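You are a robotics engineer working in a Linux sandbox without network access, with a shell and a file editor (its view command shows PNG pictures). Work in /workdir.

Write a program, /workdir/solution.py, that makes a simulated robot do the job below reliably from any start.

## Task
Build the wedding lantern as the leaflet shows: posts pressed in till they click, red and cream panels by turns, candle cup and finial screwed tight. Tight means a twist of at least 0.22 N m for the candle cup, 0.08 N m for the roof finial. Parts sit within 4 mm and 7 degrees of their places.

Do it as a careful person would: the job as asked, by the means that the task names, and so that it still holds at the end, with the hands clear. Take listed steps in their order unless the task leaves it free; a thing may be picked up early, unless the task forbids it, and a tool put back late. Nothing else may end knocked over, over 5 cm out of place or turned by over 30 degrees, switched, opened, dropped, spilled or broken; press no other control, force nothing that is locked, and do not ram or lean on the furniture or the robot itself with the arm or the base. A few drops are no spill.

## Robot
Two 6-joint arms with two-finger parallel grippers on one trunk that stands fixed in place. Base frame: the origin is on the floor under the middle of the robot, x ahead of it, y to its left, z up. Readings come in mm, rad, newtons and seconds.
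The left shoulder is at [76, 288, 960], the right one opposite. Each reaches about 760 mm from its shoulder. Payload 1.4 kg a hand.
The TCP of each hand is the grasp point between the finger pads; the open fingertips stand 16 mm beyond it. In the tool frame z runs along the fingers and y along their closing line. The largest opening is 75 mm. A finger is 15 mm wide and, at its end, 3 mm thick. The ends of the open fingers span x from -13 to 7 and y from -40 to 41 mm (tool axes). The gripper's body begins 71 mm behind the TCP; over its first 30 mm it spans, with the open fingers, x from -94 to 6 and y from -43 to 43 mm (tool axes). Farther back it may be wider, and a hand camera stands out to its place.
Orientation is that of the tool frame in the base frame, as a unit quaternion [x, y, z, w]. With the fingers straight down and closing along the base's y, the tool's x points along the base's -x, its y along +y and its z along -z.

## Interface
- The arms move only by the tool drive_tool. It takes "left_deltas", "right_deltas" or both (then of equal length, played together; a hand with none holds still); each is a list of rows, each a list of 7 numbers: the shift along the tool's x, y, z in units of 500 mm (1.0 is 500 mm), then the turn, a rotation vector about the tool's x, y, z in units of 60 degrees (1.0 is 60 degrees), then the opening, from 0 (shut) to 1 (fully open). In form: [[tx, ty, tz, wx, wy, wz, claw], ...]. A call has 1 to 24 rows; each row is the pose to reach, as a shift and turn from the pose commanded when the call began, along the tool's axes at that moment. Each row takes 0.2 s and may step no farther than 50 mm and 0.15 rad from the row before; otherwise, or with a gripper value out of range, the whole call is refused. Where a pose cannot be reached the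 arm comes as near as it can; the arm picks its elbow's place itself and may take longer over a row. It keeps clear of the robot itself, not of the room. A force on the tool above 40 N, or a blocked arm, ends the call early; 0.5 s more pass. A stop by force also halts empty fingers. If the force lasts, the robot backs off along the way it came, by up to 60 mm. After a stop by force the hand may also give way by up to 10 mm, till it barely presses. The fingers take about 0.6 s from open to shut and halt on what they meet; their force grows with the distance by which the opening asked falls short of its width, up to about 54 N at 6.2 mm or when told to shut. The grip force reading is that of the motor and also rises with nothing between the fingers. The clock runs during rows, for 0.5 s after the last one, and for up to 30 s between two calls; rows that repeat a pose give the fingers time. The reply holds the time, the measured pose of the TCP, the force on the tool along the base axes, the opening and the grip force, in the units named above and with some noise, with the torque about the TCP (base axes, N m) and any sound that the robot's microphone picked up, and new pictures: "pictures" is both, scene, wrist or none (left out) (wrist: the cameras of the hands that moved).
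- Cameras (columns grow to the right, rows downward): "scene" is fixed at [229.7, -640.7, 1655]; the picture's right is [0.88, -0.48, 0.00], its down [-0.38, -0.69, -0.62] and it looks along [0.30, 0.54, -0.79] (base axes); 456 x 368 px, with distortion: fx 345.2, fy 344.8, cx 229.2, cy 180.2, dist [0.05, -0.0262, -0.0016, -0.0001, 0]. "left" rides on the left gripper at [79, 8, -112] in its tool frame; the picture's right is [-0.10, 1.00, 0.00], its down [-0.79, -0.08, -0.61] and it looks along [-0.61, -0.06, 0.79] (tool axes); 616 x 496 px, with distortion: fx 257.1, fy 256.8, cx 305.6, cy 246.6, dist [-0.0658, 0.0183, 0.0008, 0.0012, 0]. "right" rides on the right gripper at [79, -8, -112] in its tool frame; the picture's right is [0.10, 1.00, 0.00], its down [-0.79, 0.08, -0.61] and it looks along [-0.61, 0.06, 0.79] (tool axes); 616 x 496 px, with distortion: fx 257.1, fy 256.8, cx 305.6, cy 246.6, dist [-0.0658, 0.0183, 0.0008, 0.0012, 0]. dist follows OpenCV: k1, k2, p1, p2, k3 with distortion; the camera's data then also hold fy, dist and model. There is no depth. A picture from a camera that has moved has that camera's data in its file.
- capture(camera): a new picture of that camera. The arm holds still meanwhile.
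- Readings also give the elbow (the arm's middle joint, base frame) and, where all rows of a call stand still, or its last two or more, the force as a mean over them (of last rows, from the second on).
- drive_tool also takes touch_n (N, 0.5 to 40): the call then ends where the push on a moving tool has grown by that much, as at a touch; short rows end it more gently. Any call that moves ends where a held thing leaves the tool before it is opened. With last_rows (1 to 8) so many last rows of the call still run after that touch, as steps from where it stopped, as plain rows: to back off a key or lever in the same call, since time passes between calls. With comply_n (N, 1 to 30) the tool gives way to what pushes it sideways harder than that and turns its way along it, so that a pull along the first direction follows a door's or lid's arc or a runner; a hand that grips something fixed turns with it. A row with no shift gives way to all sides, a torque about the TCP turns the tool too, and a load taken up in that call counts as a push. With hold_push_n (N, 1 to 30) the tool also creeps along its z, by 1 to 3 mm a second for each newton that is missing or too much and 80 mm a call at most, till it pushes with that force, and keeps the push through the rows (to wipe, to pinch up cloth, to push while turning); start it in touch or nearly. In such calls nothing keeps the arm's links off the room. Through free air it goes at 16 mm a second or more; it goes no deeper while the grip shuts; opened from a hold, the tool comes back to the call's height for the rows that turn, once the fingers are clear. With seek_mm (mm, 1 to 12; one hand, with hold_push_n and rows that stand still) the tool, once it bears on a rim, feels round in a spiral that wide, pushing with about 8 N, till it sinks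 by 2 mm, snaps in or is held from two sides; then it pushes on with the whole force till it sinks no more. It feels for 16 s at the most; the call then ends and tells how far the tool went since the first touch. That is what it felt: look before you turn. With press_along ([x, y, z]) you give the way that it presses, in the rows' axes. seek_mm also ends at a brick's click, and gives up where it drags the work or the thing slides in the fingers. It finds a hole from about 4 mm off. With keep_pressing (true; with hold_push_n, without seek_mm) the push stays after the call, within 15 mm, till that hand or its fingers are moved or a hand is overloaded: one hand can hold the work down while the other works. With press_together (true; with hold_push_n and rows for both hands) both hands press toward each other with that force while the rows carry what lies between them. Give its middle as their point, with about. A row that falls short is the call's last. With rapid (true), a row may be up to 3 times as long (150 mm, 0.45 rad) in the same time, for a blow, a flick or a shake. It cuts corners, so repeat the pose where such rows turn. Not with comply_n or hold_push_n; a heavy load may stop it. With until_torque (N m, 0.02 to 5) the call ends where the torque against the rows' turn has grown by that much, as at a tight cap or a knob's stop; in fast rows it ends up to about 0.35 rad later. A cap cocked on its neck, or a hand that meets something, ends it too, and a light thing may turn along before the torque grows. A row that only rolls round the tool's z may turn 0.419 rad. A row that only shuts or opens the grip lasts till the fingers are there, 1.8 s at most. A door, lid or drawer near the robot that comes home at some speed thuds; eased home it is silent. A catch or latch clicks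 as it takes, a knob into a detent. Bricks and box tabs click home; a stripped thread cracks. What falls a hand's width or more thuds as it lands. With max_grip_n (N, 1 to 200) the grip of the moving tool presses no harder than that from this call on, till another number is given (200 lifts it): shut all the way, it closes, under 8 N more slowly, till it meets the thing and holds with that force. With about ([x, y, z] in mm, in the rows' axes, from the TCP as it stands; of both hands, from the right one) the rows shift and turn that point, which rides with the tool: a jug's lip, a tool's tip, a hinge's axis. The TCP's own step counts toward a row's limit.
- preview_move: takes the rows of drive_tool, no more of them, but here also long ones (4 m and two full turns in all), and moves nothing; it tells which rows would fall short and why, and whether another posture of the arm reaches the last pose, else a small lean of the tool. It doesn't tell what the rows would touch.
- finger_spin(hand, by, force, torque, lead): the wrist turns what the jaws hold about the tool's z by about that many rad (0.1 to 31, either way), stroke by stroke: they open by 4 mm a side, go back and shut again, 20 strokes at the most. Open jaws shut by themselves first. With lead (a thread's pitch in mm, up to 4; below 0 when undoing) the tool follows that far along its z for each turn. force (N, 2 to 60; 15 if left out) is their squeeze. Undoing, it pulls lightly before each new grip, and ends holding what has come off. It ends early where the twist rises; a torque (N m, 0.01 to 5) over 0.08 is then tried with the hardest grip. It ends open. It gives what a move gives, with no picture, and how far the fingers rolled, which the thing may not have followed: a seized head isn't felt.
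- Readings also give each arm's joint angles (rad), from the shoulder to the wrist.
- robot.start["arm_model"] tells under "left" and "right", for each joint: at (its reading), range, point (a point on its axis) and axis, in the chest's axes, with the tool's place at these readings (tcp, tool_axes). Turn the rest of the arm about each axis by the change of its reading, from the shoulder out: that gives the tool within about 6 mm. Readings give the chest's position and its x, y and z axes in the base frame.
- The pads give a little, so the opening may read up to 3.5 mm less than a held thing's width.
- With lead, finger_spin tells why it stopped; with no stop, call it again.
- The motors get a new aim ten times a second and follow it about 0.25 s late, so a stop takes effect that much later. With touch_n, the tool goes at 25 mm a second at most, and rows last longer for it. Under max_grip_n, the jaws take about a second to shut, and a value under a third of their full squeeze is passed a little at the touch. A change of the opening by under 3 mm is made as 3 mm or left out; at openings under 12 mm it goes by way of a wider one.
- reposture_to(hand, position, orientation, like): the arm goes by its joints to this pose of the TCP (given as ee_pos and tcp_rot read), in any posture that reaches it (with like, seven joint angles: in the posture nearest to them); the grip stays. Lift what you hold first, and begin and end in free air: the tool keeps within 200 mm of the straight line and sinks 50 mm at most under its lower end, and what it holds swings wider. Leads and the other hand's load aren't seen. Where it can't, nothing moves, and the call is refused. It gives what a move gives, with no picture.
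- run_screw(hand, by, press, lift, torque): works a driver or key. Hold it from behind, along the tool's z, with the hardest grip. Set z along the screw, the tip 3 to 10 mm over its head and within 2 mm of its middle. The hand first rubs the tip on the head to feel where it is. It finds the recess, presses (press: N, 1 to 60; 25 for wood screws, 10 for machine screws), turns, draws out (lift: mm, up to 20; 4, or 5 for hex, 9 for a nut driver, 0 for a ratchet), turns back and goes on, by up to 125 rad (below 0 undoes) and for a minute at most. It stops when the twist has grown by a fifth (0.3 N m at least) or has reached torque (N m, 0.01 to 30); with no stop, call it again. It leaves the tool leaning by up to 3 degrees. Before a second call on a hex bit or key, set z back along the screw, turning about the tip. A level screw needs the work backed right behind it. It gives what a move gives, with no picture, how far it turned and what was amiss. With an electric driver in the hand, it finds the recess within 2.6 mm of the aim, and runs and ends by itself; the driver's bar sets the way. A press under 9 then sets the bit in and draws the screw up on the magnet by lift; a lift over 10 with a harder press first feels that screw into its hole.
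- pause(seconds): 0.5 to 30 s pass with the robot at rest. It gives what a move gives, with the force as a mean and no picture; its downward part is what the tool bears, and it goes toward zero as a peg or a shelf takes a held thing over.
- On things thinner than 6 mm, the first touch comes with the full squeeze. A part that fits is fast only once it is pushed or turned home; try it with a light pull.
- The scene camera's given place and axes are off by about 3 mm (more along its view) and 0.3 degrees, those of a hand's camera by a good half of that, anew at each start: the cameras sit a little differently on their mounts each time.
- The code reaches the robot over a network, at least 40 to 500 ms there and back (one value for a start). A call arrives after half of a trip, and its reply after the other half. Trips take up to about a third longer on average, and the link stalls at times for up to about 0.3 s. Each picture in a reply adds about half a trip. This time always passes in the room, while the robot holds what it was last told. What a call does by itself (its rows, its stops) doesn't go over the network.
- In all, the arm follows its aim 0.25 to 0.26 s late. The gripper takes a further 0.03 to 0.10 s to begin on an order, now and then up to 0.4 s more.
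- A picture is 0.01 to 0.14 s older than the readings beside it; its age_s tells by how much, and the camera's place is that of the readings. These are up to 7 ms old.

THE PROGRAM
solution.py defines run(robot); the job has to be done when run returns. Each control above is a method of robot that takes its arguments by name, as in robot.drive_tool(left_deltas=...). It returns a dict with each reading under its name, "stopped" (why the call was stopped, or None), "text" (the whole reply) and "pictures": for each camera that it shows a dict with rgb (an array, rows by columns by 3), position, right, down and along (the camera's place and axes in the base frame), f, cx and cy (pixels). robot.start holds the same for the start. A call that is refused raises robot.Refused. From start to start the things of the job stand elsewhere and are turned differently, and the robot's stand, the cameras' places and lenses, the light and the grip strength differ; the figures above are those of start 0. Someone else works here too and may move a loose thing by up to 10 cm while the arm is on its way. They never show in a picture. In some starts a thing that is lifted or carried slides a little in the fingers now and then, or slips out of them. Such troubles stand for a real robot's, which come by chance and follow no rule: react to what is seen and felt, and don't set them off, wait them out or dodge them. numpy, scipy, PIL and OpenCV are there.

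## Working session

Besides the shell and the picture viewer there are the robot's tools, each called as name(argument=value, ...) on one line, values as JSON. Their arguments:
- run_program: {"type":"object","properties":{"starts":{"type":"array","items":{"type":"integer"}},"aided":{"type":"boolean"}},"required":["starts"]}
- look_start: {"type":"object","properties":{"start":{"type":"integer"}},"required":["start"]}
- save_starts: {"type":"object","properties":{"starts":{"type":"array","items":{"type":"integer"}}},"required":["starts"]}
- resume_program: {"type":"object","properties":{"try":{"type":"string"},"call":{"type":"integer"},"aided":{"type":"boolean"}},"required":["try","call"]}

Start 0 reads:
time_s: 0.0
left_ee_pos: [324.8, 79.8, 960.2]
left_tcp_rot: [0.002, 1.0, -0.001, 0.002]
left_wrist_force: [-0.5, 0.3, -0.5]
left_moment: [0.03, 0.02, 0.02]
left_width: 75.0
left_grasp_force: 0.0
left_joint angles: [0.62, 0.414, 0.0, 1.401, 1.321, 1.571, 0.618]
left_elbow: [163.1, 227.0, 1201.9]
right_ee_pos: [229.4, -494.8, 1027.1]
right_tcp_rot: [0.001, 1.0, -0.004, 0.0]
right_wrist_force: [0.1, -0.6, -0.3]
right_moment: [0.01, 0.04, -0.01]
right_width: 75.0
right_grasp_force: 0.1
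right_joint angles: [-0.737, 0.072, 0.0, 1.562, 1.501, 1.578, -0.735]
right_elbow: [88.8, -326.0, 1223.1]
chest position: [-0.0, -0.1, 959.9]
chest axes: [[1.0, 0.0, 0.0], [0.0, 1.0, 0.0], [0.0, 0.0, 1.0]]
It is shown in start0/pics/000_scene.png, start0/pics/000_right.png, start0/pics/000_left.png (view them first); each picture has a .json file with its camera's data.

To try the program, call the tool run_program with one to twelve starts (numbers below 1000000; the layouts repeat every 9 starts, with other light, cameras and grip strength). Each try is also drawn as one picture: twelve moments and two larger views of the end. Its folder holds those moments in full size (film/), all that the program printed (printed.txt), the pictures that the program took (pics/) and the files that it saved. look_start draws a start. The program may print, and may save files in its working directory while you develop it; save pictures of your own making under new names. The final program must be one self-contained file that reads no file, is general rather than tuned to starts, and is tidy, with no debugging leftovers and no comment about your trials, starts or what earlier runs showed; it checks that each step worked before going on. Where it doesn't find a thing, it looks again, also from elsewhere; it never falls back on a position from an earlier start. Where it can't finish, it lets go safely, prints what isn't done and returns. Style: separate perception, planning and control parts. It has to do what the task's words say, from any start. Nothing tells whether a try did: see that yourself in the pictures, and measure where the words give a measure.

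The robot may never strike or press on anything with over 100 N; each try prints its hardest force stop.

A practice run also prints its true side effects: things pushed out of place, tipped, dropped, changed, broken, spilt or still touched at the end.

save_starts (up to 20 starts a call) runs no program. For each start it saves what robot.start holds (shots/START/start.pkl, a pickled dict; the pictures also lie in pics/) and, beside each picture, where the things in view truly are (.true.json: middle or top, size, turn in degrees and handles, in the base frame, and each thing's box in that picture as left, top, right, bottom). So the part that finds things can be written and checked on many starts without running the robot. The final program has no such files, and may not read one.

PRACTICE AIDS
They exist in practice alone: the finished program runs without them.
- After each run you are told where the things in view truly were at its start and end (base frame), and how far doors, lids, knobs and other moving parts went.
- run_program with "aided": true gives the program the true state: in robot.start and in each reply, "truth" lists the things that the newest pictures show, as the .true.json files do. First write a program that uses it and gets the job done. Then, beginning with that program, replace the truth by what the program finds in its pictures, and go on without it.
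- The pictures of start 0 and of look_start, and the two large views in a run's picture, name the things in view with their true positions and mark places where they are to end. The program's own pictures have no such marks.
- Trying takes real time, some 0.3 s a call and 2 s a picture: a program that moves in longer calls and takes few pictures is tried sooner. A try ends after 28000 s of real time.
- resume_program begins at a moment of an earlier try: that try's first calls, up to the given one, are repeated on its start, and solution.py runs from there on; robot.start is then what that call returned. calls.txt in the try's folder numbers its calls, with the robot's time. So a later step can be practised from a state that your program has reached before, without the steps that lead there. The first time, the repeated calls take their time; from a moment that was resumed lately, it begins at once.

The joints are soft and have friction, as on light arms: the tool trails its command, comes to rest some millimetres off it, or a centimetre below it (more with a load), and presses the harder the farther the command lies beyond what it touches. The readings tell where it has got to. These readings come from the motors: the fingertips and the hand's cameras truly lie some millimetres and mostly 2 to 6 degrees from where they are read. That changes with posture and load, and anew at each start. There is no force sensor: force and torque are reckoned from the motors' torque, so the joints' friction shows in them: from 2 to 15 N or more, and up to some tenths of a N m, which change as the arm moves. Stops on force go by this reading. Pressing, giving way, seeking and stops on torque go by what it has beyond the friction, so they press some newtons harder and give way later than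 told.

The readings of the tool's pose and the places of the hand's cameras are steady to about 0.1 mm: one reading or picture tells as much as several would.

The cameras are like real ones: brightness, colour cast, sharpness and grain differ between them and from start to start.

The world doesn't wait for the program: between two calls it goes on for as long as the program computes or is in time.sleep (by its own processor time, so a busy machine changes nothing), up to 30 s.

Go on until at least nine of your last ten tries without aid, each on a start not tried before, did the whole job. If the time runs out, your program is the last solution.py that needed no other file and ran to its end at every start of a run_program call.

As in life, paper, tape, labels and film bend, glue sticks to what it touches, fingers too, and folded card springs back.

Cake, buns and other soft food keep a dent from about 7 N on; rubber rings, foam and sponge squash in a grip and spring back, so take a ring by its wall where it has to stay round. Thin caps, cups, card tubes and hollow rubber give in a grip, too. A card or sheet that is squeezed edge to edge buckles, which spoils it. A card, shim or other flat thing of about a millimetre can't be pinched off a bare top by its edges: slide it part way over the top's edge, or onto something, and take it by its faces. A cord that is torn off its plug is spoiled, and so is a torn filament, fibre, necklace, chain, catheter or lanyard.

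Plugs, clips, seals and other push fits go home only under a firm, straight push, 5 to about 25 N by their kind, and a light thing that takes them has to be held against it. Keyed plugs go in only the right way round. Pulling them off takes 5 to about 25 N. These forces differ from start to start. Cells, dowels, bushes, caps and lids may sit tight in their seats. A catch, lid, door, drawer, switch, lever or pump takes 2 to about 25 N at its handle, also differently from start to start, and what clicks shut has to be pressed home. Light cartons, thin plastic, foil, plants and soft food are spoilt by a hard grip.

```bash
cd /workdir; ls -laR . | head -50; cat start0/pics/*.json; nproc; free -g; python3 -c "import cv2, numpy, scipy; print(cv2.__version__, numpy.__version__, scipy.__version__)"; python3 --version
```

```text
.:
total 16
drwxr-xr-x  4 agent agent 4096 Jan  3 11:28 .
drwxr-xr-x 22 root  root  4096 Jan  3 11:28 ..
drwxr-xr-x  2 agent agent 4096 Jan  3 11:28 pics
drwxr-xr-x  3 agent agent 4096 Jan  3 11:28 start0

./pics:
total 8
drwxr-xr-x 2 agent agent 4096 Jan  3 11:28 .
drwxr-xr-x 4 agent agent 4096 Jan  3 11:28 ..

./start0:
total 12
drwxr-xr-x 3 agent agent 4096 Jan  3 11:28 .
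drwxr-xr-x 4 agent agent 4096 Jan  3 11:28 ..
drwxr-xr-x 2 agent agent 4096 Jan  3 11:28 pics

./start0/pics:
total 1140
drwxr-xr-x 2 agent agent   4096 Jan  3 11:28 .
drwxr-xr-x 3 agent agent   4096 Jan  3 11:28 ..
-rw-r--r-- 1 agent agent    275 Jan  1  1970 000_left.json
-rw-r--r-- 1 agent agent 447771 Jan  1  1970 000_left.png
-rw-r--r-- 1 agent agent    274 Jan  1  1970 000_right.json
-rw-r--r-- 1 agent agent 425925 Jan  1  1970 000_right.png
-rw-r--r-- 1 agent agent    275 Jan  1  1970 000_scene.json
-rw-r--r-- 1 agent agent 267672 Jan  1  1970 000_scene.png
{"position": [244.9, 87.6, 1071.3], "right": [0.1014, 0.9949, -0.0012], "down": [0.7831, -0.0791, 0.6169], "along": [0.6135, -0.0634, -0.7871], "f": 257.1, "cx": 305.6, "cy": 246.6, "fy": 256.8, "dist": [-0.0658, 0.0183, 0.0008, 0.0012, 0], "model": "radial", "age_s": 0.033}{"position": [149.9, -500.7, 1139.4], "right": [-0.095, 0.9954, -0.0089], "down": [0.7861, 0.0805, 0.613], "along": [0.6109, 0.0512, -0.7901], "f": 257.1, "cx": 305.6, "cy": 246.6, "fy": 256.8, "dist": [-0.0658, 0.0183, 0.0008, 0.0012, 0], "model": "radial", "age_s": 0.029}{"position": [229.7, -640.7, 1655.0], "right": [0.8781, -0.4784, 0.0], "down": [-0.3763, -0.6907, -0.6175], "along": [0.2954, 0.5423, -0.7866], "f": 345.2, "cx": 229.2, "cy": 180.2, "fy": 344.8, "dist": [0.05, -0.0262, -0.0016, -0.0001, 0], "model": "radial", "age_s": 0.047}2
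               total        used        free      shared  buff/cache   available
Mem:               3           0           3           0           0           3
Swap:              0           0           0
4.12.0 2.3.5 1.16.1
Python 3.13.15
```

View /workdir/start0/pics/000_scene.png

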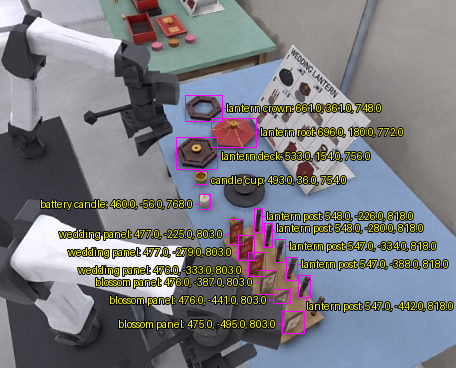

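View /workdir/start0/pics/000_right.png

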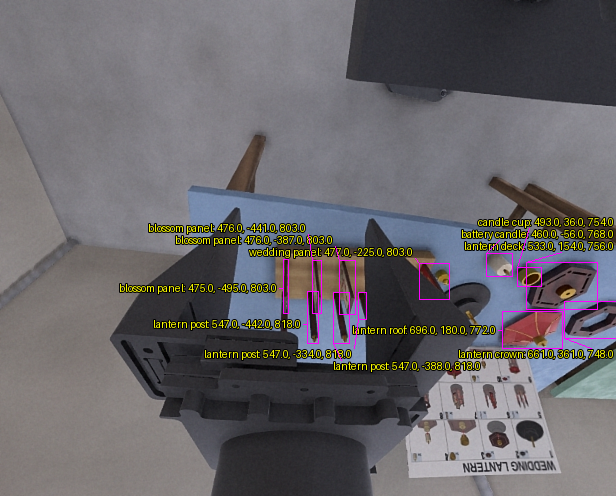

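View /workdir/start0/pics/000_left.png

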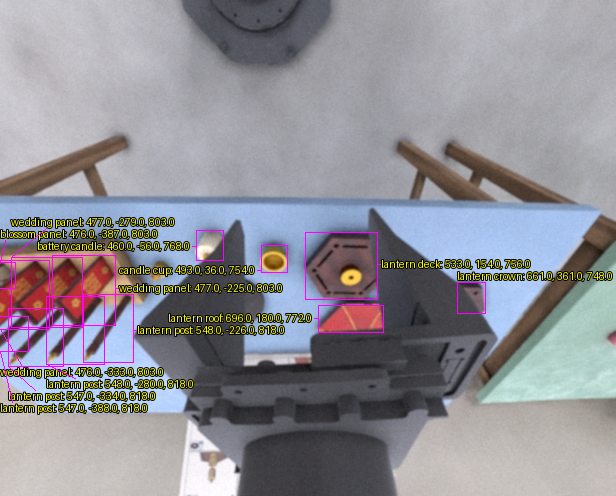

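save_starts(starts=[0,1,2,3,4,5,6,7,8,9,10,11,12,13,14,15,16,17])

```text
shots/0: start.pkl, pics/000_scene.true.json, pics/000_right.true.json, pics/000_left.true.json
shots/1: start.pkl, pics/000_scene.true.json, pics/000_right.true.json, pics/000_left.true.json
shots/2: start.pkl, pics/000_scene.true.json, pics/000_right.true.json, pics/000_left.true.json
shots/3: start.pkl, pics/000_scene.true.json, pics/000_right.true.json, pics/000_left.true.json
shots/4: start.pkl, pics/000_scene.true.json, pics/000_right.true.json, pics/000_left.true.json
shots/5: start.pkl, pics/000_scene.true.json, pics/000_right.true.json, pics/000_left.true.json
shots/6: start.pkl, pics/000_scene.true.json, pics/000_right.true.json, pics/000_left.true.json
shots/7: start.pkl, pics/000_scene.true.json, pics/000_right.true.json, pics/000_left.true.json
shots/8: start.pkl, pics/000_scene.true.json, pics/000_right.true.json, pics/000_left.true.json
shots/9: start.pkl, pics/000_scene.true.json, pics/000_right.true.json, pics/000_left.true.json
shots/10: start.pkl, pics/000_scene.true.json, pics/000_right.true.json, pics/000_left.true.json
shots/11: start.pkl, pics/000_scene.true.json, pics/000_right.true.json, pics/000_left.true.json
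shots/12: start.pkl, pics/000_scene.true.json, pics/000_right.true.json, pics/000_left.true.json
shots/13: start.pkl, pics/000_scene.true.json, pics/000_right.true.json, pics/000_left.true.json
shots/14: start.pkl, pics/000_scene.true.json, pics/000_right.true.json, pics/000_left.true.json
shots/15: start.pkl, pics/000_scene.true.json, pics/000_right.true.json, pics/000_left.true.json
shots/16: start.pkl, pics/000_scene.true.json, pics/000_right.true.json, pics/000_left.true.json
shots/17: start.pkl, pics/000_scene.true.json, pics/000_right.true.json, pics/000_left.true.json
```

```bash
cd /workdir; ls -R shots/0; cat shots/0/pics/*.true.json; python3 -c "
import pickle
d=pickle.load(open('shots/0/start.pkl','rb'))
for k,v in d.items():
    if k=='pictures':
        for c,p in v.items(): print(c,{a:(b if a!='rgb' else b.shape) for a,b in p.items()})
    else: print(k,v)
"
```

```text
shots/0:
pics
start.pkl

shots/0/pics:
000_left.json
000_left.png
000_left.true.json
000_right.json
000_right.png
000_right.true.json
000_scene.json
000_scene.png
000_scene.true.json
{"time_s": 0.0, "things": [{"name": "lantern deck", "centre": [533.0, 154.0, 756.0], "size": [148.0, 128.0, 33.0], "yaw": -98.0, "tilt": 0, "foot_top_z": [740.0, 773.0], "box": [305, 232, 377, 299]}, {"name": "battery candle", "centre": [460.0, -56.0, 768.0], "size": [31.0, 31.0, 57.0], "yaw": -119.0, "tilt": 0, "foot_top_z": [740.0, 797.0], "box": [196, 230, 223, 260]}, {"name": "wedding panel", "centre": [477.0, -225.0, 803.0], "size": [5.0, 40.0, 116.0], "yaw": -90.0, "tilt": 0, "foot_top_z": [745.0, 861.0], "box": [52, 255, 115, 325]}, {"name": "blossom panel", "centre": [476.0, -387.0, 803.0], "size": [5.0, 40.0, 116.0], "yaw": -90.0, "tilt": 0, "foot_top_z": [745.0, 861.0], "box": [-4, 262, 15, 288]}, {"name":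 "wedding panel", "centre": [477.0, -279.0, 803.0], "size": [5.0, 40.0, 116.0], "yaw": -90.0, "tilt": 0, "foot_top_z": [745.0, 861.0], "box": [11, 257, 82, 327]}, {"name": "blossom panel", "centre": [476.0, -441.0, 803.0], "size": [5.0, 40.0, 116.0], "yaw": -90.0, "tilt": 0, "foot_top_z": [745.0, 861.0]}, {"name": "wedding panel", "centre": [476.0, -333.0, 803.0], "size": [5.0, 40.0, 116.0], "yaw": -90.0, "tilt": 0, "foot_top_z": [745.0, 861.0], "box": [-4, 260, 49, 329]}, {"name": "blossom panel", "centre": [475.0, -495.0, 803.0], "size": [5.0, 40.0, 116.0], "yaw": -90.0, "tilt": 0, "foot_top_z": [745.0, 861.0]}, {"name": "lantern crown", "centre": [661.0, 361.0, 748.0], "size": [148.0, 128.0, 16.0], "yaw": -98.0, "tilt": 0, "foot_top_z": [740.0, 756.0], "box": [457, 282, 485, 313]}, {"name": "lantern roof", "centre": [696.0, 180.0, 772.0], "size": [168.0, 146.0, 64.0], "yaw": -96.0, "tilt": 0, "foot_top_z": [740.0, 804.0], "box": [318, 305, 383, 332]}, {"name": "candle cup", "centre": [493.0, 36.0, 754.0], "size": [40.0, 40.0, 29.0], "yaw": -108.0, "tilt": 0, "foot_top_z": [740.0, 769.0], "box": [261, 245, 287, 272]}, {"name": "lantern post", "centre": [548.0, -226.0, 818.0], "size": [13.0, 13.0, 128.0], "yaw": -90.0, "tilt": 0, "foot_top_z": [754.0, 882.0], "box": [83, 294, 133, 362]}, {"name": "lantern post", "centre": [548.0, -280.0, 818.0], "size": [13.0, 13.0, 128.0], "yaw": -90.0, "tilt": 0, "foot_top_z": [754.0, 882.0], "box": [46, 296, 104, 364]}, {"name": "lantern post", "centre": [547.0, -334.0, 818.0], "size": [13.0, 13.0, 128.0], "yaw": -90.0, "tilt": 0, "foot_top_z": [754.0, 882.0], "box": [8, 308, 63, 366]}, {"name": "lantern post", "centre": [547.0, -388.0, 818.0], "size": [13.0, 13.0, 128.0], "yaw": -90.0, "tilt": 0, "foot_top_z": [754.0, 882.0], "box":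 [-4, 316, 28, 351]}, {"name": "lantern post", "centre": [547.0, -442.0, 818.0], "size": [13.0, 13.0, 128.0], "yaw": -90.0, "tilt": 0, "foot_top_z": [754.0, 882.0]}]}{"time_s": 0.0, "things": [{"name": "lantern deck", "centre": [533.0, 154.0, 756.0], "size": [148.0, 128.0, 33.0], "yaw": -98.0, "tilt": 0, "foot_top_z": [740.0, 773.0], "box": [526, 262, 597, 309]}, {"name": "battery candle", "centre": [460.0, -56.0, 768.0], "size": [31.0, 31.0, 57.0], "yaw": -119.0, "tilt": 0, "foot_top_z": [740.0, 797.0], "box": [486, 253, 512, 276]}, {"name": "wedding panel", "centre": [477.0, -225.0, 803.0], "size": [5.0, 40.0, 116.0], "yaw": -90.0, "tilt": 0, "foot_top_z": [745.0, 861.0], "box": [419, 263, 449, 299]}, {"name": "blossom panel", "centre": [476.0, -387.0, 803.0], "size": [5.0, 40.0, 116.0], "yaw": -90.0, "tilt": 0, "foot_top_z": [745.0, 861.0], "box": [339, 260, 355, 314]}, {"name": "wedding panel", "centre": [477.0, -279.0, 803.0], "size": [5.0, 40.0, 116.0], "yaw": -90.0, "tilt": 0, "foot_top_z": [745.0, 861.0]}, {"name": "blossom panel", "centre": [476.0, -441.0, 803.0], "size": [5.0, 40.0, 116.0], "yaw": -90.0, "tilt": 0, "foot_top_z": [745.0, 861.0], "box": [312, 260, 321, 313]}, {"name": "wedding panel", "centre": [476.0, -333.0, 803.0], "size": [5.0, 40.0, 116.0], "yaw": -90.0, "tilt": 0, "foot_top_z": [745.0, 861.0]}, {"name": "blossom panel", "centre": [475.0, -495.0, 803.0], "size": [5.0, 40.0, 116.0], "yaw": -90.0, "tilt": 0, "foot_top_z": [745.0, 861.0], "box": [283, 259, 288, 313]}, {"name": "lantern crown", "centre": [661.0, 361.0, 748.0], "size": [148.0, 128.0, 16.0], "yaw": -98.0, "tilt": 0, "foot_top_z": [740.0, 756.0], "box": [564, 301, 619, 338]}, {"name": "lantern roof", "centre": [696.0, 180.0, 772.0], "size": [168.0, 146.0, 64.0], "yaw": -96.0, "tilt":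 0, "foot_top_z": [740.0, 804.0], "box": [502, 311, 562, 348]}, {"name": "candle cup", "centre": [493.0, 36.0, 754.0], "size": [40.0, 40.0, 29.0], "yaw": -108.0, "tilt": 0, "foot_top_z": [740.0, 769.0], "box": [517, 267, 541, 286]}, {"name": "lantern post", "centre": [548.0, -226.0, 818.0], "size": [13.0, 13.0, 128.0], "yaw": -90.0, "tilt": 0, "foot_top_z": [754.0, 882.0]}, {"name": "lantern post", "centre": [548.0, -280.0, 818.0], "size": [13.0, 13.0, 128.0], "yaw": -90.0, "tilt": 0, "foot_top_z": [754.0, 882.0]}, {"name": "lantern post", "centre": [547.0, -334.0, 818.0], "size": [13.0, 13.0, 128.0], "yaw": -90.0, "tilt": 0, "foot_top_z": [754.0, 882.0], "box": [358, 292, 366, 319]}, {"name": "lantern post", "centre": [547.0, -388.0, 818.0], "size": [13.0, 13.0, 128.0], "yaw": -90.0, "tilt": 0, "foot_top_z": [754.0, 882.0], "box": [333, 292, 349, 343]}, {"name": "lantern post", "centre": [547.0, -442.0, 818.0], "size": [13.0, 13.0, 128.0], "yaw": -90.0, "tilt": 0, "foot_top_z": [754.0, 882.0], "box": [307, 291, 318, 343]}]}{"time_s": 0.0, "things": [{"name": "lantern deck", "centre": [533.0, 154.0, 756.0], "size": [148.0, 128.0, 33.0], "yaw": -98.0, "tilt": 0, "foot_top_z": [740.0, 773.0], "box": [176, 137, 217, 169]}, {"name": "battery candle", "centre": [460.0, -56.0, 768.0], "size": [31.0, 31.0, 57.0], "yaw": -119.0, "tilt": 0, "foot_top_z": [740.0, 797.0], "box": [199, 194, 210, 209]}, {"name": "wedding panel", "centre": [477.0, -225.0, 803.0], "size": [5.0, 40.0, 116.0], "yaw": -90.0, "tilt": 0, "foot_top_z": [745.0, 861.0], "box": [229, 219, 243, 244]}, {"name": "blossom panel", "centre": [476.0, -387.0, 803.0], "size": [5.0, 40.0, 116.0], "yaw": -90.0, "tilt": 0, "foot_top_z": [745.0, 861.0], "box": [259, 270, 277, 294]}, {"name": "wedding panel", "centre": [477.0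, -279.0, 803.0], "size": [5.0, 40.0, 116.0], "yaw": -90.0, "tilt": 0, "foot_top_z": [745.0, 861.0], "box": [238, 235, 254, 260]}, {"name": "blossom panel", "centre": [476.0, -441.0, 803.0], "size": [5.0, 40.0, 116.0], "yaw": -90.0, "tilt": 0, "foot_top_z": [745.0, 861.0], "box": [273, 289, 290, 303]}, {"name": "wedding panel", "centre": [476.0, -333.0, 803.0], "size": [5.0, 40.0, 116.0], "yaw": -90.0, "tilt": 0, "foot_top_z": [745.0, 861.0], "box": [248, 252, 265, 276]}, {"name": "blossom panel", "centre": [475.0, -495.0, 803.0], "size": [5.0, 40.0, 116.0], "yaw": -90.0, "tilt": 0, "foot_top_z": [745.0, 861.0], "box": [282, 311, 304, 333]}, {"name": "lantern crown", "centre": [661.0, 361.0, 748.0], "size": [148.0, 128.0, 16.0], "yaw": -98.0, "tilt": 0, "foot_top_z": [740.0, 756.0], "box": [185, 95, 222, 121]}, {"name": "lantern roof", "centre": [696.0, 180.0, 772.0], "size": [168.0, 146.0, 64.0], "yaw": -96.0, "tilt": 0, "foot_top_z": [740.0, 804.0], "box": [211, 118, 256, 147]}, {"name": "candle cup", "centre": [493.0, 36.0, 754.0], "size": [40.0, 40.0, 29.0], "yaw": -108.0, "tilt": 0, "foot_top_z": [740.0, 769.0], "box": [195, 171, 207, 184]}, {"name": "lantern post", "centre": [548.0, -226.0, 818.0], "size": [13.0, 13.0, 128.0], "yaw": -90.0, "tilt": 0, "foot_top_z": [754.0, 882.0], "box": [254, 208, 262, 232]}, {"name": "lantern post", "centre": [548.0, -280.0, 818.0], "size": [13.0, 13.0, 128.0], "yaw": -90.0, "tilt": 0, "foot_top_z": [754.0, 882.0], "box": [264, 223, 272, 247]}, {"name": "lantern post", "centre": [547.0, -334.0, 818.0], "size": [13.0, 13.0, 128.0], "yaw": -90.0, "tilt": 0, "foot_top_z": [754.0, 882.0], "box": [275, 239, 285, 262]}, {"name": "lantern post", "centre": [547.0, -388.0, 818.0], "size": [13.0, 13.0, 128.0], "yaw": -90.0, "tilt": 0, "foot_top_z":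 [754.0, 882.0], "box": [286, 257, 297, 280]}, {"name": "lantern post", "centre": [547.0, -442.0, 818.0], "size": [13.0, 13.0, 128.0], "yaw": -90.0, "tilt": 0, "foot_top_z": [754.0, 882.0], "box": [298, 275, 310, 297]}]}stopped None
text time_s: 0.0
left_ee_pos: [324.8, 79.8, 960.2]
left_tcp_rot: [0.002, 1.0, -0.001, 0.002]
left_wrist_force: [-0.5, 0.3, -0.5]
left_moment: [0.03, 0.02, 0.02]
left_width: 75.0
left_grasp_force: 0.0
left_joint angles: [0.62, 0.414, 0.0, 1.401, 1.321, 1.571, 0.618]
left_elbow: [163.1, 227.0, 1201.9]
right_ee_pos: [229.4, -494.8, 1027.1]
right_tcp_rot: [0.001, 1.0, -0.004, 0.0]
right_wrist_force: [0.1, -0.6, -0.3]
right_moment: [0.01, 0.04, -0.01]
right_width: 75.0
right_grasp_force: 0.1
right_joint angles: [-0.737, 0.072, 0.0, 1.562, 1.501, 1.578, -0.735]
right_elbow: [88.8, -326.0, 1223.1]
chest position: [-0.0, -0.1, 959.9]
chest axes: [[1.0, 0.0, 0.0], [0.0, 1.0, 0.0], [0.0, 0.0, 1.0]]
time_s 0.0
left_ee_pos [324.8, 79.8, 960.2]
left_tcp_rot [0.002, 1.0, -0.001, 0.002]
left_wrist_force [-0.5, 0.3, -0.5]
left_moment [0.03, 0.02, 0.02]
left_width 75.0
left_grasp_force 0.0
left_joint angles [0.62, 0.414, 0.0, 1.401, 1.321, 1.571, 0.618]
left_elbow [163.1, 227.0, 1201.9]
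right_ee_pos [229.4, -494.8, 1027.1]
right_tcp_rot [0.001, 1.0, -0.004, 0.0]
right_wrist_force [0.1, -0.6, -0.3]
right_moment [0.01, 0.04, -0.01]
right_width 75.0
right_grasp_force 0.1
right_joint angles [-0.737, 0.072, 0.0, 1.562, 1.501, 1.578, -0.735]
right_elbow [88.8, -326.0, 1223.1]
chest position [-0.0, -0.1, 959.9]
chest axes [[1.0, 0.0, 0.0], [0.0, 1.0, 0.0], [0.0, 0.0, 1.0]]
scene {'position': array([ 229.7, -640.7, 1655. ]), 'right': array([ 0.8781, -0.4784,  0.    ]), 'down': array([-0.3763, -0.6907, -0.6175]), 'along': array([ 0.2954,  0.5423, -0.7866]), 'f': 345.2, 'cx': 229.2, 'cy': 180.2, 'fy': 344.8, 'dist': array([ 0.05  , -0.0262, -0.0016, -0.0001,  0.    ]), 'model': 'radial', 'age_s': 0.047, 'rgb': (368, 456, 3)}
right {'position': array([ 149.9, -500.7, 1139.4]), 'right': array([-0.095 ,  0.9954, -0.0089]), 'down': array([0.7861, 0.0805, 0.613 ]), 'along': array([ 0.6109,  0.0512, -0.7901]), 'f': 257.1, 'cx': 305.6, 'cy': 246.6, 'fy': 256.8, 'dist': array([-0.0658,  0.0183,  0.0008,  0.0012,  0.    ]), 'model': 'radial', 'age_s': 0.029, 'rgb': (496, 616, 3)}
left {'position': array([ 244.9,   87.6, 1071.3]), 'right': array([ 0.1014,  0.9949, -0.0012]), 'down': array([ 0.7831, -0.0791,  0.6169]), 'along': array([ 0.6135, -0.0634, -0.7871]), 'f': 257.1, 'cx': 305.6, 'cy': 246.6, 'fy': 256.8, 'dist': array([-0.0658,  0.0183,  0.0008,  0.0012,  0.    ]), 'model': 'radial', 'age_s': 0.033, 'rgb': (496, 616, 3)}
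arm_model {'left': {'at': [0.61977, 0.41364, 0.0, 1.40202, 1.32139, 1.57097, 0.61715], 'range': [[-2.58309, 3.01942], [-1.53589, 2.05949], [0.0, 0.0], [0.03491, 3.05433], [-1.53589, 1.53589], [0.03491, 3.10669], [-2.05949, 2.05949]], 'point': [[60.0, 300.0, -40.9], [76.3, 288.4, 0.0], [76.3, 288.4, 0.0], [162.6, 226.7, 241.7], [368.0, 80.2, 240.6], [400.4, 57.1, 166.8], [368.4, 80.0, 131.3]], 'axis': [[0.0, 0.0, -1.0], [0.5808, 0.814, 0.0], [0.0, 0.0, 0.0], [0.5808, 0.814, 0.0], [0.5808, 0.814, 0.0], [0.814, -0.5808, 0.0046], [-0.0038, 0.0026, 1.0]], 'slides': [False, False, False, False, False, False, False], 'tcp': [324.9, 79.7, 0.1], 'tool_axes': [[-1.0, 0.0027, -0.0038], [0.0027, 1.0, -0.0025], [0.0038, -0.0026, -1.0]]}, 'right': {'at': [-0.73618, 0.07208, 0.0, 1.56277, 1.50029, 1.57778, -0.73513], 'range': [[-2.58309, 3.01942], [-1.53589, 2.05949], [0.0, 0.0], [0.03491, 3.05433], [-1.53589, 1.53589], [0.03491, 3.10669], [-2.05949, 2.05949]], 'point': [[60.0, -300.0, -40.9], [74.8, -313.4, 0.0], [74.8, -313.4, 0.0], [88.9, -326.2, 263.3], [273.0, -492.9, 307.5], [302.6, -519.8, 233.7], [273.3, -493.6, 198.2]], 'axis': [[0.0, 0.0, 1.0], [0.6715, 0.741, 0.0], [0.0, 0.0, 0.0], [0.6715, 0.741, 0.0], [0.6715, 0.741, 0.0], [-0.741, 0.6714, -0.0064], [0.0, -0.0095, -1.0]], 'slides': [False, False, False, False, False, False, False], 'tcp': [229.3, -494.8, 67.2], 'tool_axes': [[-1.0, 0.0011, 0.0], [0.0011, 1.0, -0.0095], [0.0, -0.0095, -1.0]]}}
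```

```bash
cd /workdir; mkdir -p view; python3 -c "
import cv2, numpy as np
ims=[cv2.imread(f'shots/{s}/pics/000_scene.png') for s in range(9)]
rows=[np.hstack(ims[i*3:i*3+3]) for i in range(3)]
cv2.imwrite('view/scenes.png',np.vstack(rows))
im=cv2.imread('shots/0/pics/000_scene.png')
cv2.imwrite('view/s0.png',cv2.resize(im[30:360,150:400],None,fx=4,fy=4,interpolation=cv2.INTER_CUBIC))
"
python3 - <<'E'
import json
for s in range(18):
    d={}
    for c in ['scene','left','right']:
        for t in json.load(open(f'/workdir/shots/{s}/pics/000_{c}.true.json'))['things']:
            d[(t['name'],tuple(t['centre']))]=t
    print('start',s)
    if s<10:
      for k,t in sorted(d.items()):
        print('  ',t['name'],t['centre'],t['size'],t['yaw'],t['foot_top_z'], {a:b for a,b in t.items() if a not in('name','centre','size','yaw','foot_top_z','box','tilt')})
E
```

```text
start 0
   battery candle [460.0, -56.0, 768.0] [31.0, 31.0, 57.0] -119.0 [740.0, 797.0] {}
   blossom panel [475.0, -495.0, 803.0] [5.0, 40.0, 116.0] -90.0 [745.0, 861.0] {}
   blossom panel [476.0, -441.0, 803.0] [5.0, 40.0, 116.0] -90.0 [745.0, 861.0] {}
   blossom panel [476.0, -387.0, 803.0] [5.0, 40.0, 116.0] -90.0 [745.0, 861.0] {}
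   candle cup [493.0, 36.0, 754.0] [40.0, 40.0, 29.0] -108.0 [740.0, 769.0] {}
   lantern crown [661.0, 361.0, 748.0] [148.0, 128.0, 16.0] -98.0 [740.0, 756.0] {}
   lantern deck [533.0, 154.0, 756.0] [148.0, 128.0, 33.0] -98.0 [740.0, 773.0] {}
   lantern post [547.0, -442.0, 818.0] [13.0, 13.0, 128.0] -90.0 [754.0, 882.0] {}
   lantern post [547.0, -388.0, 818.0] [13.0, 13.0, 128.0] -90.0 [754.0, 882.0] {}
   lantern post [547.0, -334.0, 818.0] [13.0, 13.0, 128.0] -90.0 [754.0, 882.0] {}
   lantern post [548.0, -280.0, 818.0] [13.0, 13.0, 128.0] -90.0 [754.0, 882.0] {}
   lantern post [548.0, -226.0, 818.0] [13.0, 13.0, 128.0] -90.0 [754.0, 882.0] {}
   lantern roof [696.0, 180.0, 772.0] [168.0, 146.0, 64.0] -96.0 [740.0, 804.0] {}
   wedding panel [476.0, -333.0, 803.0] [5.0, 40.0, 116.0] -90.0 [745.0, 861.0] {}
   wedding panel [477.0, -279.0, 803.0] [5.0, 40.0, 116.0] -90.0 [745.0, 861.0] {}
   wedding panel [477.0, -225.0, 803.0] [5.0, 40.0, 116.0] -90.0 [745.0, 861.0] {}
start 1
   battery candle [491.0, -55.0, 768.0] [31.0, 31.0, 57.0] -98.0 [740.0, 797.0] {}
   blossom panel [436.0, -457.0, 803.0] [5.0, 40.0, 116.0] -103.0 [745.0, 861.0] {}
   blossom panel [449.0, -404.0, 803.0] [5.0, 40.0, 116.0] -103.0 [745.0, 861.0] {}
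   blossom panel [461.0, -351.0, 803.0] [5.0, 40.0, 116.0] -103.0 [745.0, 861.0] {}
   candle cup [482.0, 8.0, 754.0] [40.0, 40.0, 29.0] -101.0 [740.0, 769.0] {}
   lantern crown [623.0, 361.0, 748.0] [148.0, 128.0, 16.0] -122.0 [740.0, 756.0] {}
   lantern deck [561.0, 153.0, 756.0] [148.0, 128.0, 33.0] -98.0 [740.0, 773.0] {}
   lantern post [518.0, -420.0, 818.0] [13.0, 13.0, 128.0] -103.0 [754.0, 882.0] {}
   lantern post [530.0, -367.0, 818.0] [13.0, 13.0, 128.0] -103.0 [754.0, 882.0] {}
   lantern post [542.0, -315.0, 818.0] [13.0, 13.0, 128.0] -103.0 [754.0, 882.0] {}
   lantern post [554.0, -262.0, 818.0] [13.0, 13.0, 128.0] -103.0 [754.0, 882.0] {}
   lantern post [567.0, -210.0, 818.0] [13.0, 13.0, 128.0] -103.0 [754.0, 882.0] {}
   lantern roof [719.0, 133.0, 772.0] [168.0, 146.0, 64.0] -97.0 [740.0, 804.0] {}
   wedding panel [473.0, -299.0, 803.0] [5.0, 40.0, 116.0] -103.0 [745.0, 861.0] {}
   wedding panel [485.0, -246.0, 803.0] [5.0, 40.0, 116.0] -103.0 [745.0, 861.0] {}
   wedding panel [497.0, -194.0, 803.0] [5.0, 40.0, 116.0] -103.0 [745.0, 861.0] {}
start 2
   battery candle [584.0, 36.0, 768.0] [31.0, 31.0, 57.0] -113.0 [740.0, 797.0] {}
   blossom panel [438.0, -464.0, 803.0] [5.0, 40.0, 116.0] -91.0 [745.0, 861.0] {}
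   blossom panel [438.0, -410.0, 803.0] [5.0, 40.0, 116.0] -91.0 [745.0, 861.0] {}
   blossom panel [439.0, -356.0, 803.0] [5.0, 40.0, 116.0] -91.0 [745.0, 861.0] {}
   candle cup [424.0, 10.0, 754.0] [40.0, 40.0, 29.0] -104.0 [740.0, 769.0] {}
   lantern crown [529.0, 313.0, 748.0] [148.0, 128.0, 16.0] -109.0 [740.0, 756.0] {}
   lantern deck [486.0, 120.0, 756.0] [148.0, 128.0, 33.0] -97.0 [740.0, 773.0] {}
   lantern post [509.0, -410.0, 818.0] [13.0, 13.0, 128.0] -91.0 [754.0, 882.0] {}
   lantern post [510.0, -356.0, 818.0] [13.0, 13.0, 128.0] -91.0 [754.0, 882.0] {}
   lantern post [510.0, -302.0, 818.0] [13.0, 13.0, 128.0] -91.0 [754.0, 882.0] {}
   lantern post [511.0, -248.0, 818.0] [13.0, 13.0, 128.0] -91.0 [754.0, 882.0] {}
   lantern post [511.0, -194.0, 818.0] [13.0, 13.0, 128.0] -91.0 [754.0, 882.0] {}
   lantern roof [686.0, 192.0, 772.0] [168.0, 146.0, 64.0] -99.0 [740.0, 804.0] {}
   wedding panel [439.0, -302.0, 803.0] [5.0, 40.0, 116.0] -91.0 [745.0, 861.0] {}
   wedding panel [440.0, -248.0, 803.0] [5.0, 40.0, 116.0] -91.0 [745.0, 861.0] {}
   wedding panel [440.0, -194.0, 803.0] [5.0, 40.0, 116.0] -91.0 [745.0, 861.0] {}
start 3
   battery candle [461.0, -57.0, 768.0] [31.0, 31.0, 57.0] -100.0 [740.0, 797.0] {}
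   blossom panel [406.0, -538.0, 803.0] [5.0, 40.0, 116.0] -122.0 [745.0, 861.0] {}
   blossom panel [434.0, -492.0, 803.0] [5.0, 40.0, 116.0] -122.0 [745.0, 861.0] {}
   blossom panel [463.0, -446.0, 803.0] [5.0, 40.0, 116.0] -122.0 [745.0, 861.0] {}
   candle cup [465.0, -1.0, 754.0] [40.0, 40.0, 29.0] -86.0 [740.0, 769.0] {}
   lantern crown [535.0, 305.0, 748.0] [148.0, 128.0, 16.0] -93.0 [740.0, 756.0] {}
   lantern deck [499.0, 119.0, 756.0] [148.0, 128.0, 33.0] -108.0 [740.0, 773.0] {}
   lantern post [495.0, -529.0, 818.0] [13.0, 13.0, 128.0] -122.0 [754.0, 882.0] {}
   lantern post [523.0, -483.0, 818.0] [13.0, 13.0, 128.0] -122.0 [754.0, 882.0] {}
   lantern post [552.0, -437.0, 818.0] [13.0, 13.0, 128.0] -122.0 [754.0, 882.0] {}
   lantern post [580.0, -391.0, 818.0] [13.0, 13.0, 128.0] -122.0 [754.0, 882.0] {}
   lantern post [608.0, -346.0, 818.0] [13.0, 13.0, 128.0] -122.0 [754.0, 882.0] {}
   lantern roof [685.0, 157.0, 772.0] [168.0, 146.0, 64.0] -100.0 [740.0, 804.0] {}
   wedding panel [491.0, -400.0, 803.0] [5.0, 40.0, 116.0] -122.0 [745.0, 861.0] {}
   wedding panel [520.0, -354.0, 803.0] [5.0, 40.0, 116.0] -122.0 [745.0, 861.0] {}
   wedding panel [548.0, -308.0, 803.0] [5.0, 40.0, 116.0] -122.0 [745.0, 861.0] {}
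start 4
   battery candle [453.0, -72.0, 768.0] [31.0, 31.0, 57.0] -114.0 [740.0, 797.0] {}
   blossom panel [385.0, -476.0, 803.0] [5.0, 40.0, 116.0] -111.0 [745.0, 861.0] {}
   blossom panel [404.0, -426.0, 803.0] [5.0, 40.0, 116.0] -111.0 [745.0, 861.0] {}
   blossom panel [424.0, -375.0, 803.0] [5.0, 40.0, 116.0] -111.0 [745.0, 861.0] {}
   candle cup [461.0, -2.0, 754.0] [40.0, 40.0, 29.0] -83.0 [740.0, 769.0] {}
   lantern crown [546.0, 323.0, 748.0] [148.0, 128.0, 16.0] -112.0 [740.0, 756.0] {}
   lantern deck [506.0, 119.0, 756.0] [148.0, 128.0, 33.0] -87.0 [740.0, 773.0] {}
   lantern post [471.0, -451.0, 818.0] [13.0, 13.0, 128.0] -111.0 [754.0, 882.0] {}
   lantern post [490.0, -401.0, 818.0] [13.0, 13.0, 128.0] -111.0 [754.0, 882.0] {}
   lantern post [509.0, -350.0, 818.0] [13.0, 13.0, 128.0] -111.0 [754.0, 882.0] {}
   lantern post [529.0, -300.0, 818.0] [13.0, 13.0, 128.0] -111.0 [754.0, 882.0] {}
   lantern post [548.0, -250.0, 818.0] [13.0, 13.0, 128.0] -111.0 [754.0, 882.0] {}
   lantern roof [722.0, 147.0, 772.0] [168.0, 146.0, 64.0] -76.0 [740.0, 804.0] {}
   wedding panel [443.0, -325.0, 803.0] [5.0, 40.0, 116.0] -111.0 [745.0, 861.0] {}
   wedding panel [462.0, -275.0, 803.0] [5.0, 40.0, 116.0] -111.0 [745.0, 861.0] {}
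   wedding panel [482.0, -224.0, 803.0] [5.0, 40.0, 116.0] -111.0 [745.0, 861.0] {}
start 5
   battery candle [462.0, -116.0, 768.0] [31.0, 31.0, 57.0] -118.0 [740.0, 797.0] {}
   blossom panel [389.0, -497.0, 803.0] [5.0, 40.0, 116.0] -101.0 [745.0, 861.0] {}
   blossom panel [400.0, -444.0, 803.0] [5.0, 40.0, 116.0] -101.0 [745.0, 861.0] {}
   blossom panel [410.0, -391.0, 803.0] [5.0, 40.0, 116.0] -101.0 [745.0, 861.0] {}
   candle cup [513.0, -51.0, 754.0] [40.0, 40.0, 29.0] -86.0 [740.0, 769.0] {}
   lantern crown [635.0, 277.0, 748.0] [148.0, 128.0, 16.0] -89.0 [740.0, 756.0] {}
   lantern deck [565.0, 73.0, 756.0] [148.0, 128.0, 33.0] -109.0 [740.0, 773.0] {}
   lantern post [469.0, -457.0, 818.0] [13.0, 13.0, 128.0] -101.0 [754.0, 882.0] {}
   lantern post [480.0, -404.0, 818.0] [13.0, 13.0, 128.0] -101.0 [754.0, 882.0] {}
   lantern post [490.0, -351.0, 818.0] [13.0, 13.0, 128.0] -101.0 [754.0, 882.0] {}
   lantern post [500.0, -298.0, 818.0] [13.0, 13.0, 128.0] -101.0 [754.0, 882.0] {}
   lantern post [511.0, -245.0, 818.0] [13.0, 13.0, 128.0] -101.0 [754.0, 882.0] {}
   lantern roof [792.0, 138.0, 772.0] [168.0, 146.0, 64.0] -109.0 [740.0, 804.0] {}
   wedding panel [420.0, -338.0, 803.0] [5.0, 40.0, 116.0] -101.0 [745.0, 861.0] {}
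   wedding panel [431.0, -285.0, 803.0] [5.0, 40.0, 116.0] -101.0 [745.0, 861.0] {}
   wedding panel [441.0, -232.0, 803.0] [5.0, 40.0, 116.0] -101.0 [745.0, 861.0] {}
start 6
   battery candle [463.0, -132.0, 768.0] [31.0, 31.0, 57.0] -93.0 [740.0, 797.0] {}
   blossom panel [420.0, -499.0, 803.0] [5.0, 40.0, 116.0] -100.0 [745.0, 861.0] {}
   blossom panel [430.0, -446.0, 803.0] [5.0, 40.0, 116.0] -100.0 [745.0, 861.0] {}
   blossom panel [439.0, -393.0, 803.0] [5.0, 40.0, 116.0] -100.0 [745.0, 861.0] {}
   candle cup [491.0, 22.0, 754.0] [40.0, 40.0, 29.0] -110.0 [740.0, 769.0] {}
   lantern crown [551.0, 350.0, 748.0] [148.0, 128.0, 16.0] -101.0 [740.0, 756.0] {}
   lantern deck [530.0, 160.0, 756.0] [148.0, 128.0, 33.0] -100.0 [740.0, 773.0] {}
   lantern post [500.0, -459.0, 818.0] [13.0, 13.0, 128.0] -100.0 [754.0, 882.0] {}
   lantern post [509.0, -405.0, 818.0] [13.0, 13.0, 128.0] -100.0 [754.0, 882.0] {}
   lantern post [518.0, -352.0, 818.0] [13.0, 13.0, 128.0] -100.0 [754.0, 882.0] {}
   lantern post [527.0, -299.0, 818.0] [13.0, 13.0, 128.0] -100.0 [754.0, 882.0] {}
   lantern post [537.0, -246.0, 818.0] [13.0, 13.0, 128.0] -100.0 [754.0, 882.0] {}
   lantern roof [714.0, 213.0, 772.0] [168.0, 146.0, 64.0] -92.0 [740.0, 804.0] {}
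   wedding panel [448.0, -340.0, 803.0] [5.0, 40.0, 116.0] -100.0 [745.0, 861.0] {}
   wedding panel [457.0, -287.0, 803.0] [5.0, 40.0, 116.0] -100.0 [745.0, 861.0] {}
   wedding panel [467.0, -233.0, 803.0] [5.0, 40.0, 116.0] -100.0 [745.0, 861.0] {}
start 7
   battery candle [466.0, -32.0, 768.0] [31.0, 31.0, 57.0] -92.0 [740.0, 797.0] {}
   blossom panel [412.0, -420.0, 803.0] [5.0, 40.0, 116.0] -116.0 [745.0, 861.0] {}
   blossom panel [436.0, -371.0, 803.0] [5.0, 40.0, 116.0] -116.0 [745.0, 861.0] {}
   blossom panel [459.0, -322.0, 803.0] [5.0, 40.0, 116.0] -116.0 [745.0, 861.0] {}
   candle cup [464.0, 31.0, 754.0] [40.0, 40.0, 29.0] -70.0 [740.0, 769.0] {}
   lantern crown [513.0, 353.0, 748.0] [148.0, 128.0, 16.0] -99.0 [740.0, 756.0] {}
   lantern deck [505.0, 165.0, 756.0] [148.0, 128.0, 33.0] -95.0 [740.0, 773.0] {}
   lantern post [500.0, -402.0, 818.0] [13.0, 13.0, 128.0] -116.0 [754.0, 882.0] {}
   lantern post [523.0, -353.0, 818.0] [13.0, 13.0, 128.0] -116.0 [754.0, 882.0] {}
   lantern post [547.0, -305.0, 818.0] [13.0, 13.0, 128.0] -116.0 [754.0, 882.0] {}
   lantern post [570.0, -256.0, 818.0] [13.0, 13.0, 128.0] -116.0 [754.0, 882.0] {}
   lantern post [594.0, -208.0, 818.0] [13.0, 13.0, 128.0] -116.0 [754.0, 882.0] {}
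   lantern roof [685.0, 207.0, 772.0] [168.0, 146.0, 64.0] -94.0 [740.0, 804.0] {}
   wedding panel [483.0, -274.0, 803.0] [5.0, 40.0, 116.0] -116.0 [745.0, 861.0] {}
   wedding panel [506.0, -225.0, 803.0] [5.0, 40.0, 116.0] -116.0 [745.0, 861.0] {}
   wedding panel [530.0, -177.0, 803.0] [5.0, 40.0, 116.0] -116.0 [745.0, 861.0] {}
start 8
   battery candle [461.0, -7.0, 768.0] [31.0, 31.0, 57.0] -109.0 [740.0, 797.0] {}
   blossom panel [485.0, -429.0, 803.0] [5.0, 40.0, 116.0] -93.0 [745.0, 861.0] {}
   blossom panel [489.0, -375.0, 803.0] [5.0, 40.0, 116.0] -93.0 [745.0, 861.0] {}
   blossom panel [492.0, -321.0, 803.0] [5.0, 40.0, 116.0] -93.0 [745.0, 861.0] {}
   candle cup [476.0, 74.0, 754.0] [40.0, 40.0, 29.0] -81.0 [740.0, 769.0] {}
   lantern crown [529.0, 404.0, 748.0] [148.0, 128.0, 16.0] -90.0 [740.0, 756.0] {}
   lantern deck [491.0, 201.0, 756.0] [148.0, 128.0, 33.0] -94.0 [740.0, 773.0] {}
   lantern post [560.0, -379.0, 818.0] [13.0, 13.0, 128.0] -93.0 [754.0, 882.0] {}
   lantern post [563.0, -325.0, 818.0] [13.0, 13.0, 128.0] -93.0 [754.0, 882.0] {}
   lantern post [566.0, -271.0, 818.0] [13.0, 13.0, 128.0] -93.0 [754.0, 882.0] {}
   lantern post [569.0, -217.0, 818.0] [13.0, 13.0, 128.0] -93.0 [754.0, 882.0] {}
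   lantern post [572.0, -163.0, 818.0] [13.0, 13.0, 128.0] -93.0 [754.0, 882.0] {}
   lantern roof [742.0, 285.0, 772.0] [168.0, 146.0, 64.0] -64.0 [740.0, 804.0] {}
   wedding panel [495.0, -267.0, 803.0] [5.0, 40.0, 116.0] -93.0 [745.0, 861.0] {}
   wedding panel [498.0, -213.0, 803.0] [5.0, 40.0, 116.0] -93.0 [745.0, 861.0] {}
   wedding panel [502.0, -159.0, 803.0] [5.0, 40.0, 116.0] -93.0 [745.0, 861.0] {}
start 9
   battery candle [460.0, -56.0, 768.0] [31.0, 31.0, 57.0] -119.0 [740.0, 797.0] {}
   blossom panel [475.0, -495.0, 803.0] [5.0, 40.0, 116.0] -90.0 [745.0, 861.0] {}
   blossom panel [476.0, -441.0, 803.0] [5.0, 40.0, 116.0] -90.0 [745.0, 861.0] {}
   blossom panel [476.0, -387.0, 803.0] [5.0, 40.0, 116.0] -90.0 [745.0, 861.0] {}
   candle cup [493.0, 36.0, 754.0] [40.0, 40.0, 29.0] -108.0 [740.0, 769.0] {}
   lantern crown [661.0, 361.0, 748.0] [148.0, 128.0, 16.0] -98.0 [740.0, 756.0] {}
   lantern deck [533.0, 154.0, 756.0] [148.0, 128.0, 33.0] -98.0 [740.0, 773.0] {}
   lantern post [547.0, -442.0, 818.0] [13.0, 13.0, 128.0] -90.0 [754.0, 882.0] {}
   lantern post [547.0, -388.0, 818.0] [13.0, 13.0, 128.0] -90.0 [754.0, 882.0] {}
   lantern post [547.0, -334.0, 818.0] [13.0, 13.0, 128.0] -90.0 [754.0, 882.0] {}
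   lantern post [548.0, -280.0, 818.0] [13.0, 13.0, 128.0] -90.0 [754.0, 882.0] {}
   lantern post [548.0, -226.0, 818.0] [13.0, 13.0, 128.0] -90.0 [754.0, 882.0] {}
   lantern roof [696.0, 180.0, 772.0] [168.0, 146.0, 64.0] -96.0 [740.0, 804.0] {}
   wedding panel [476.0, -333.0, 803.0] [5.0, 40.0, 116.0] -90.0 [745.0, 861.0] {}
   wedding panel [477.0, -279.0, 803.0] [5.0, 40.0, 116.0] -90.0 [745.0, 861.0] {}
   wedding panel [477.0, -225.0, 803.0] [5.0, 40.0, 116.0] -90.0 [745.0, 861.0] {}
start 10
start 11
start 12
start 13
start 14
start 15
start 16
start 17
```

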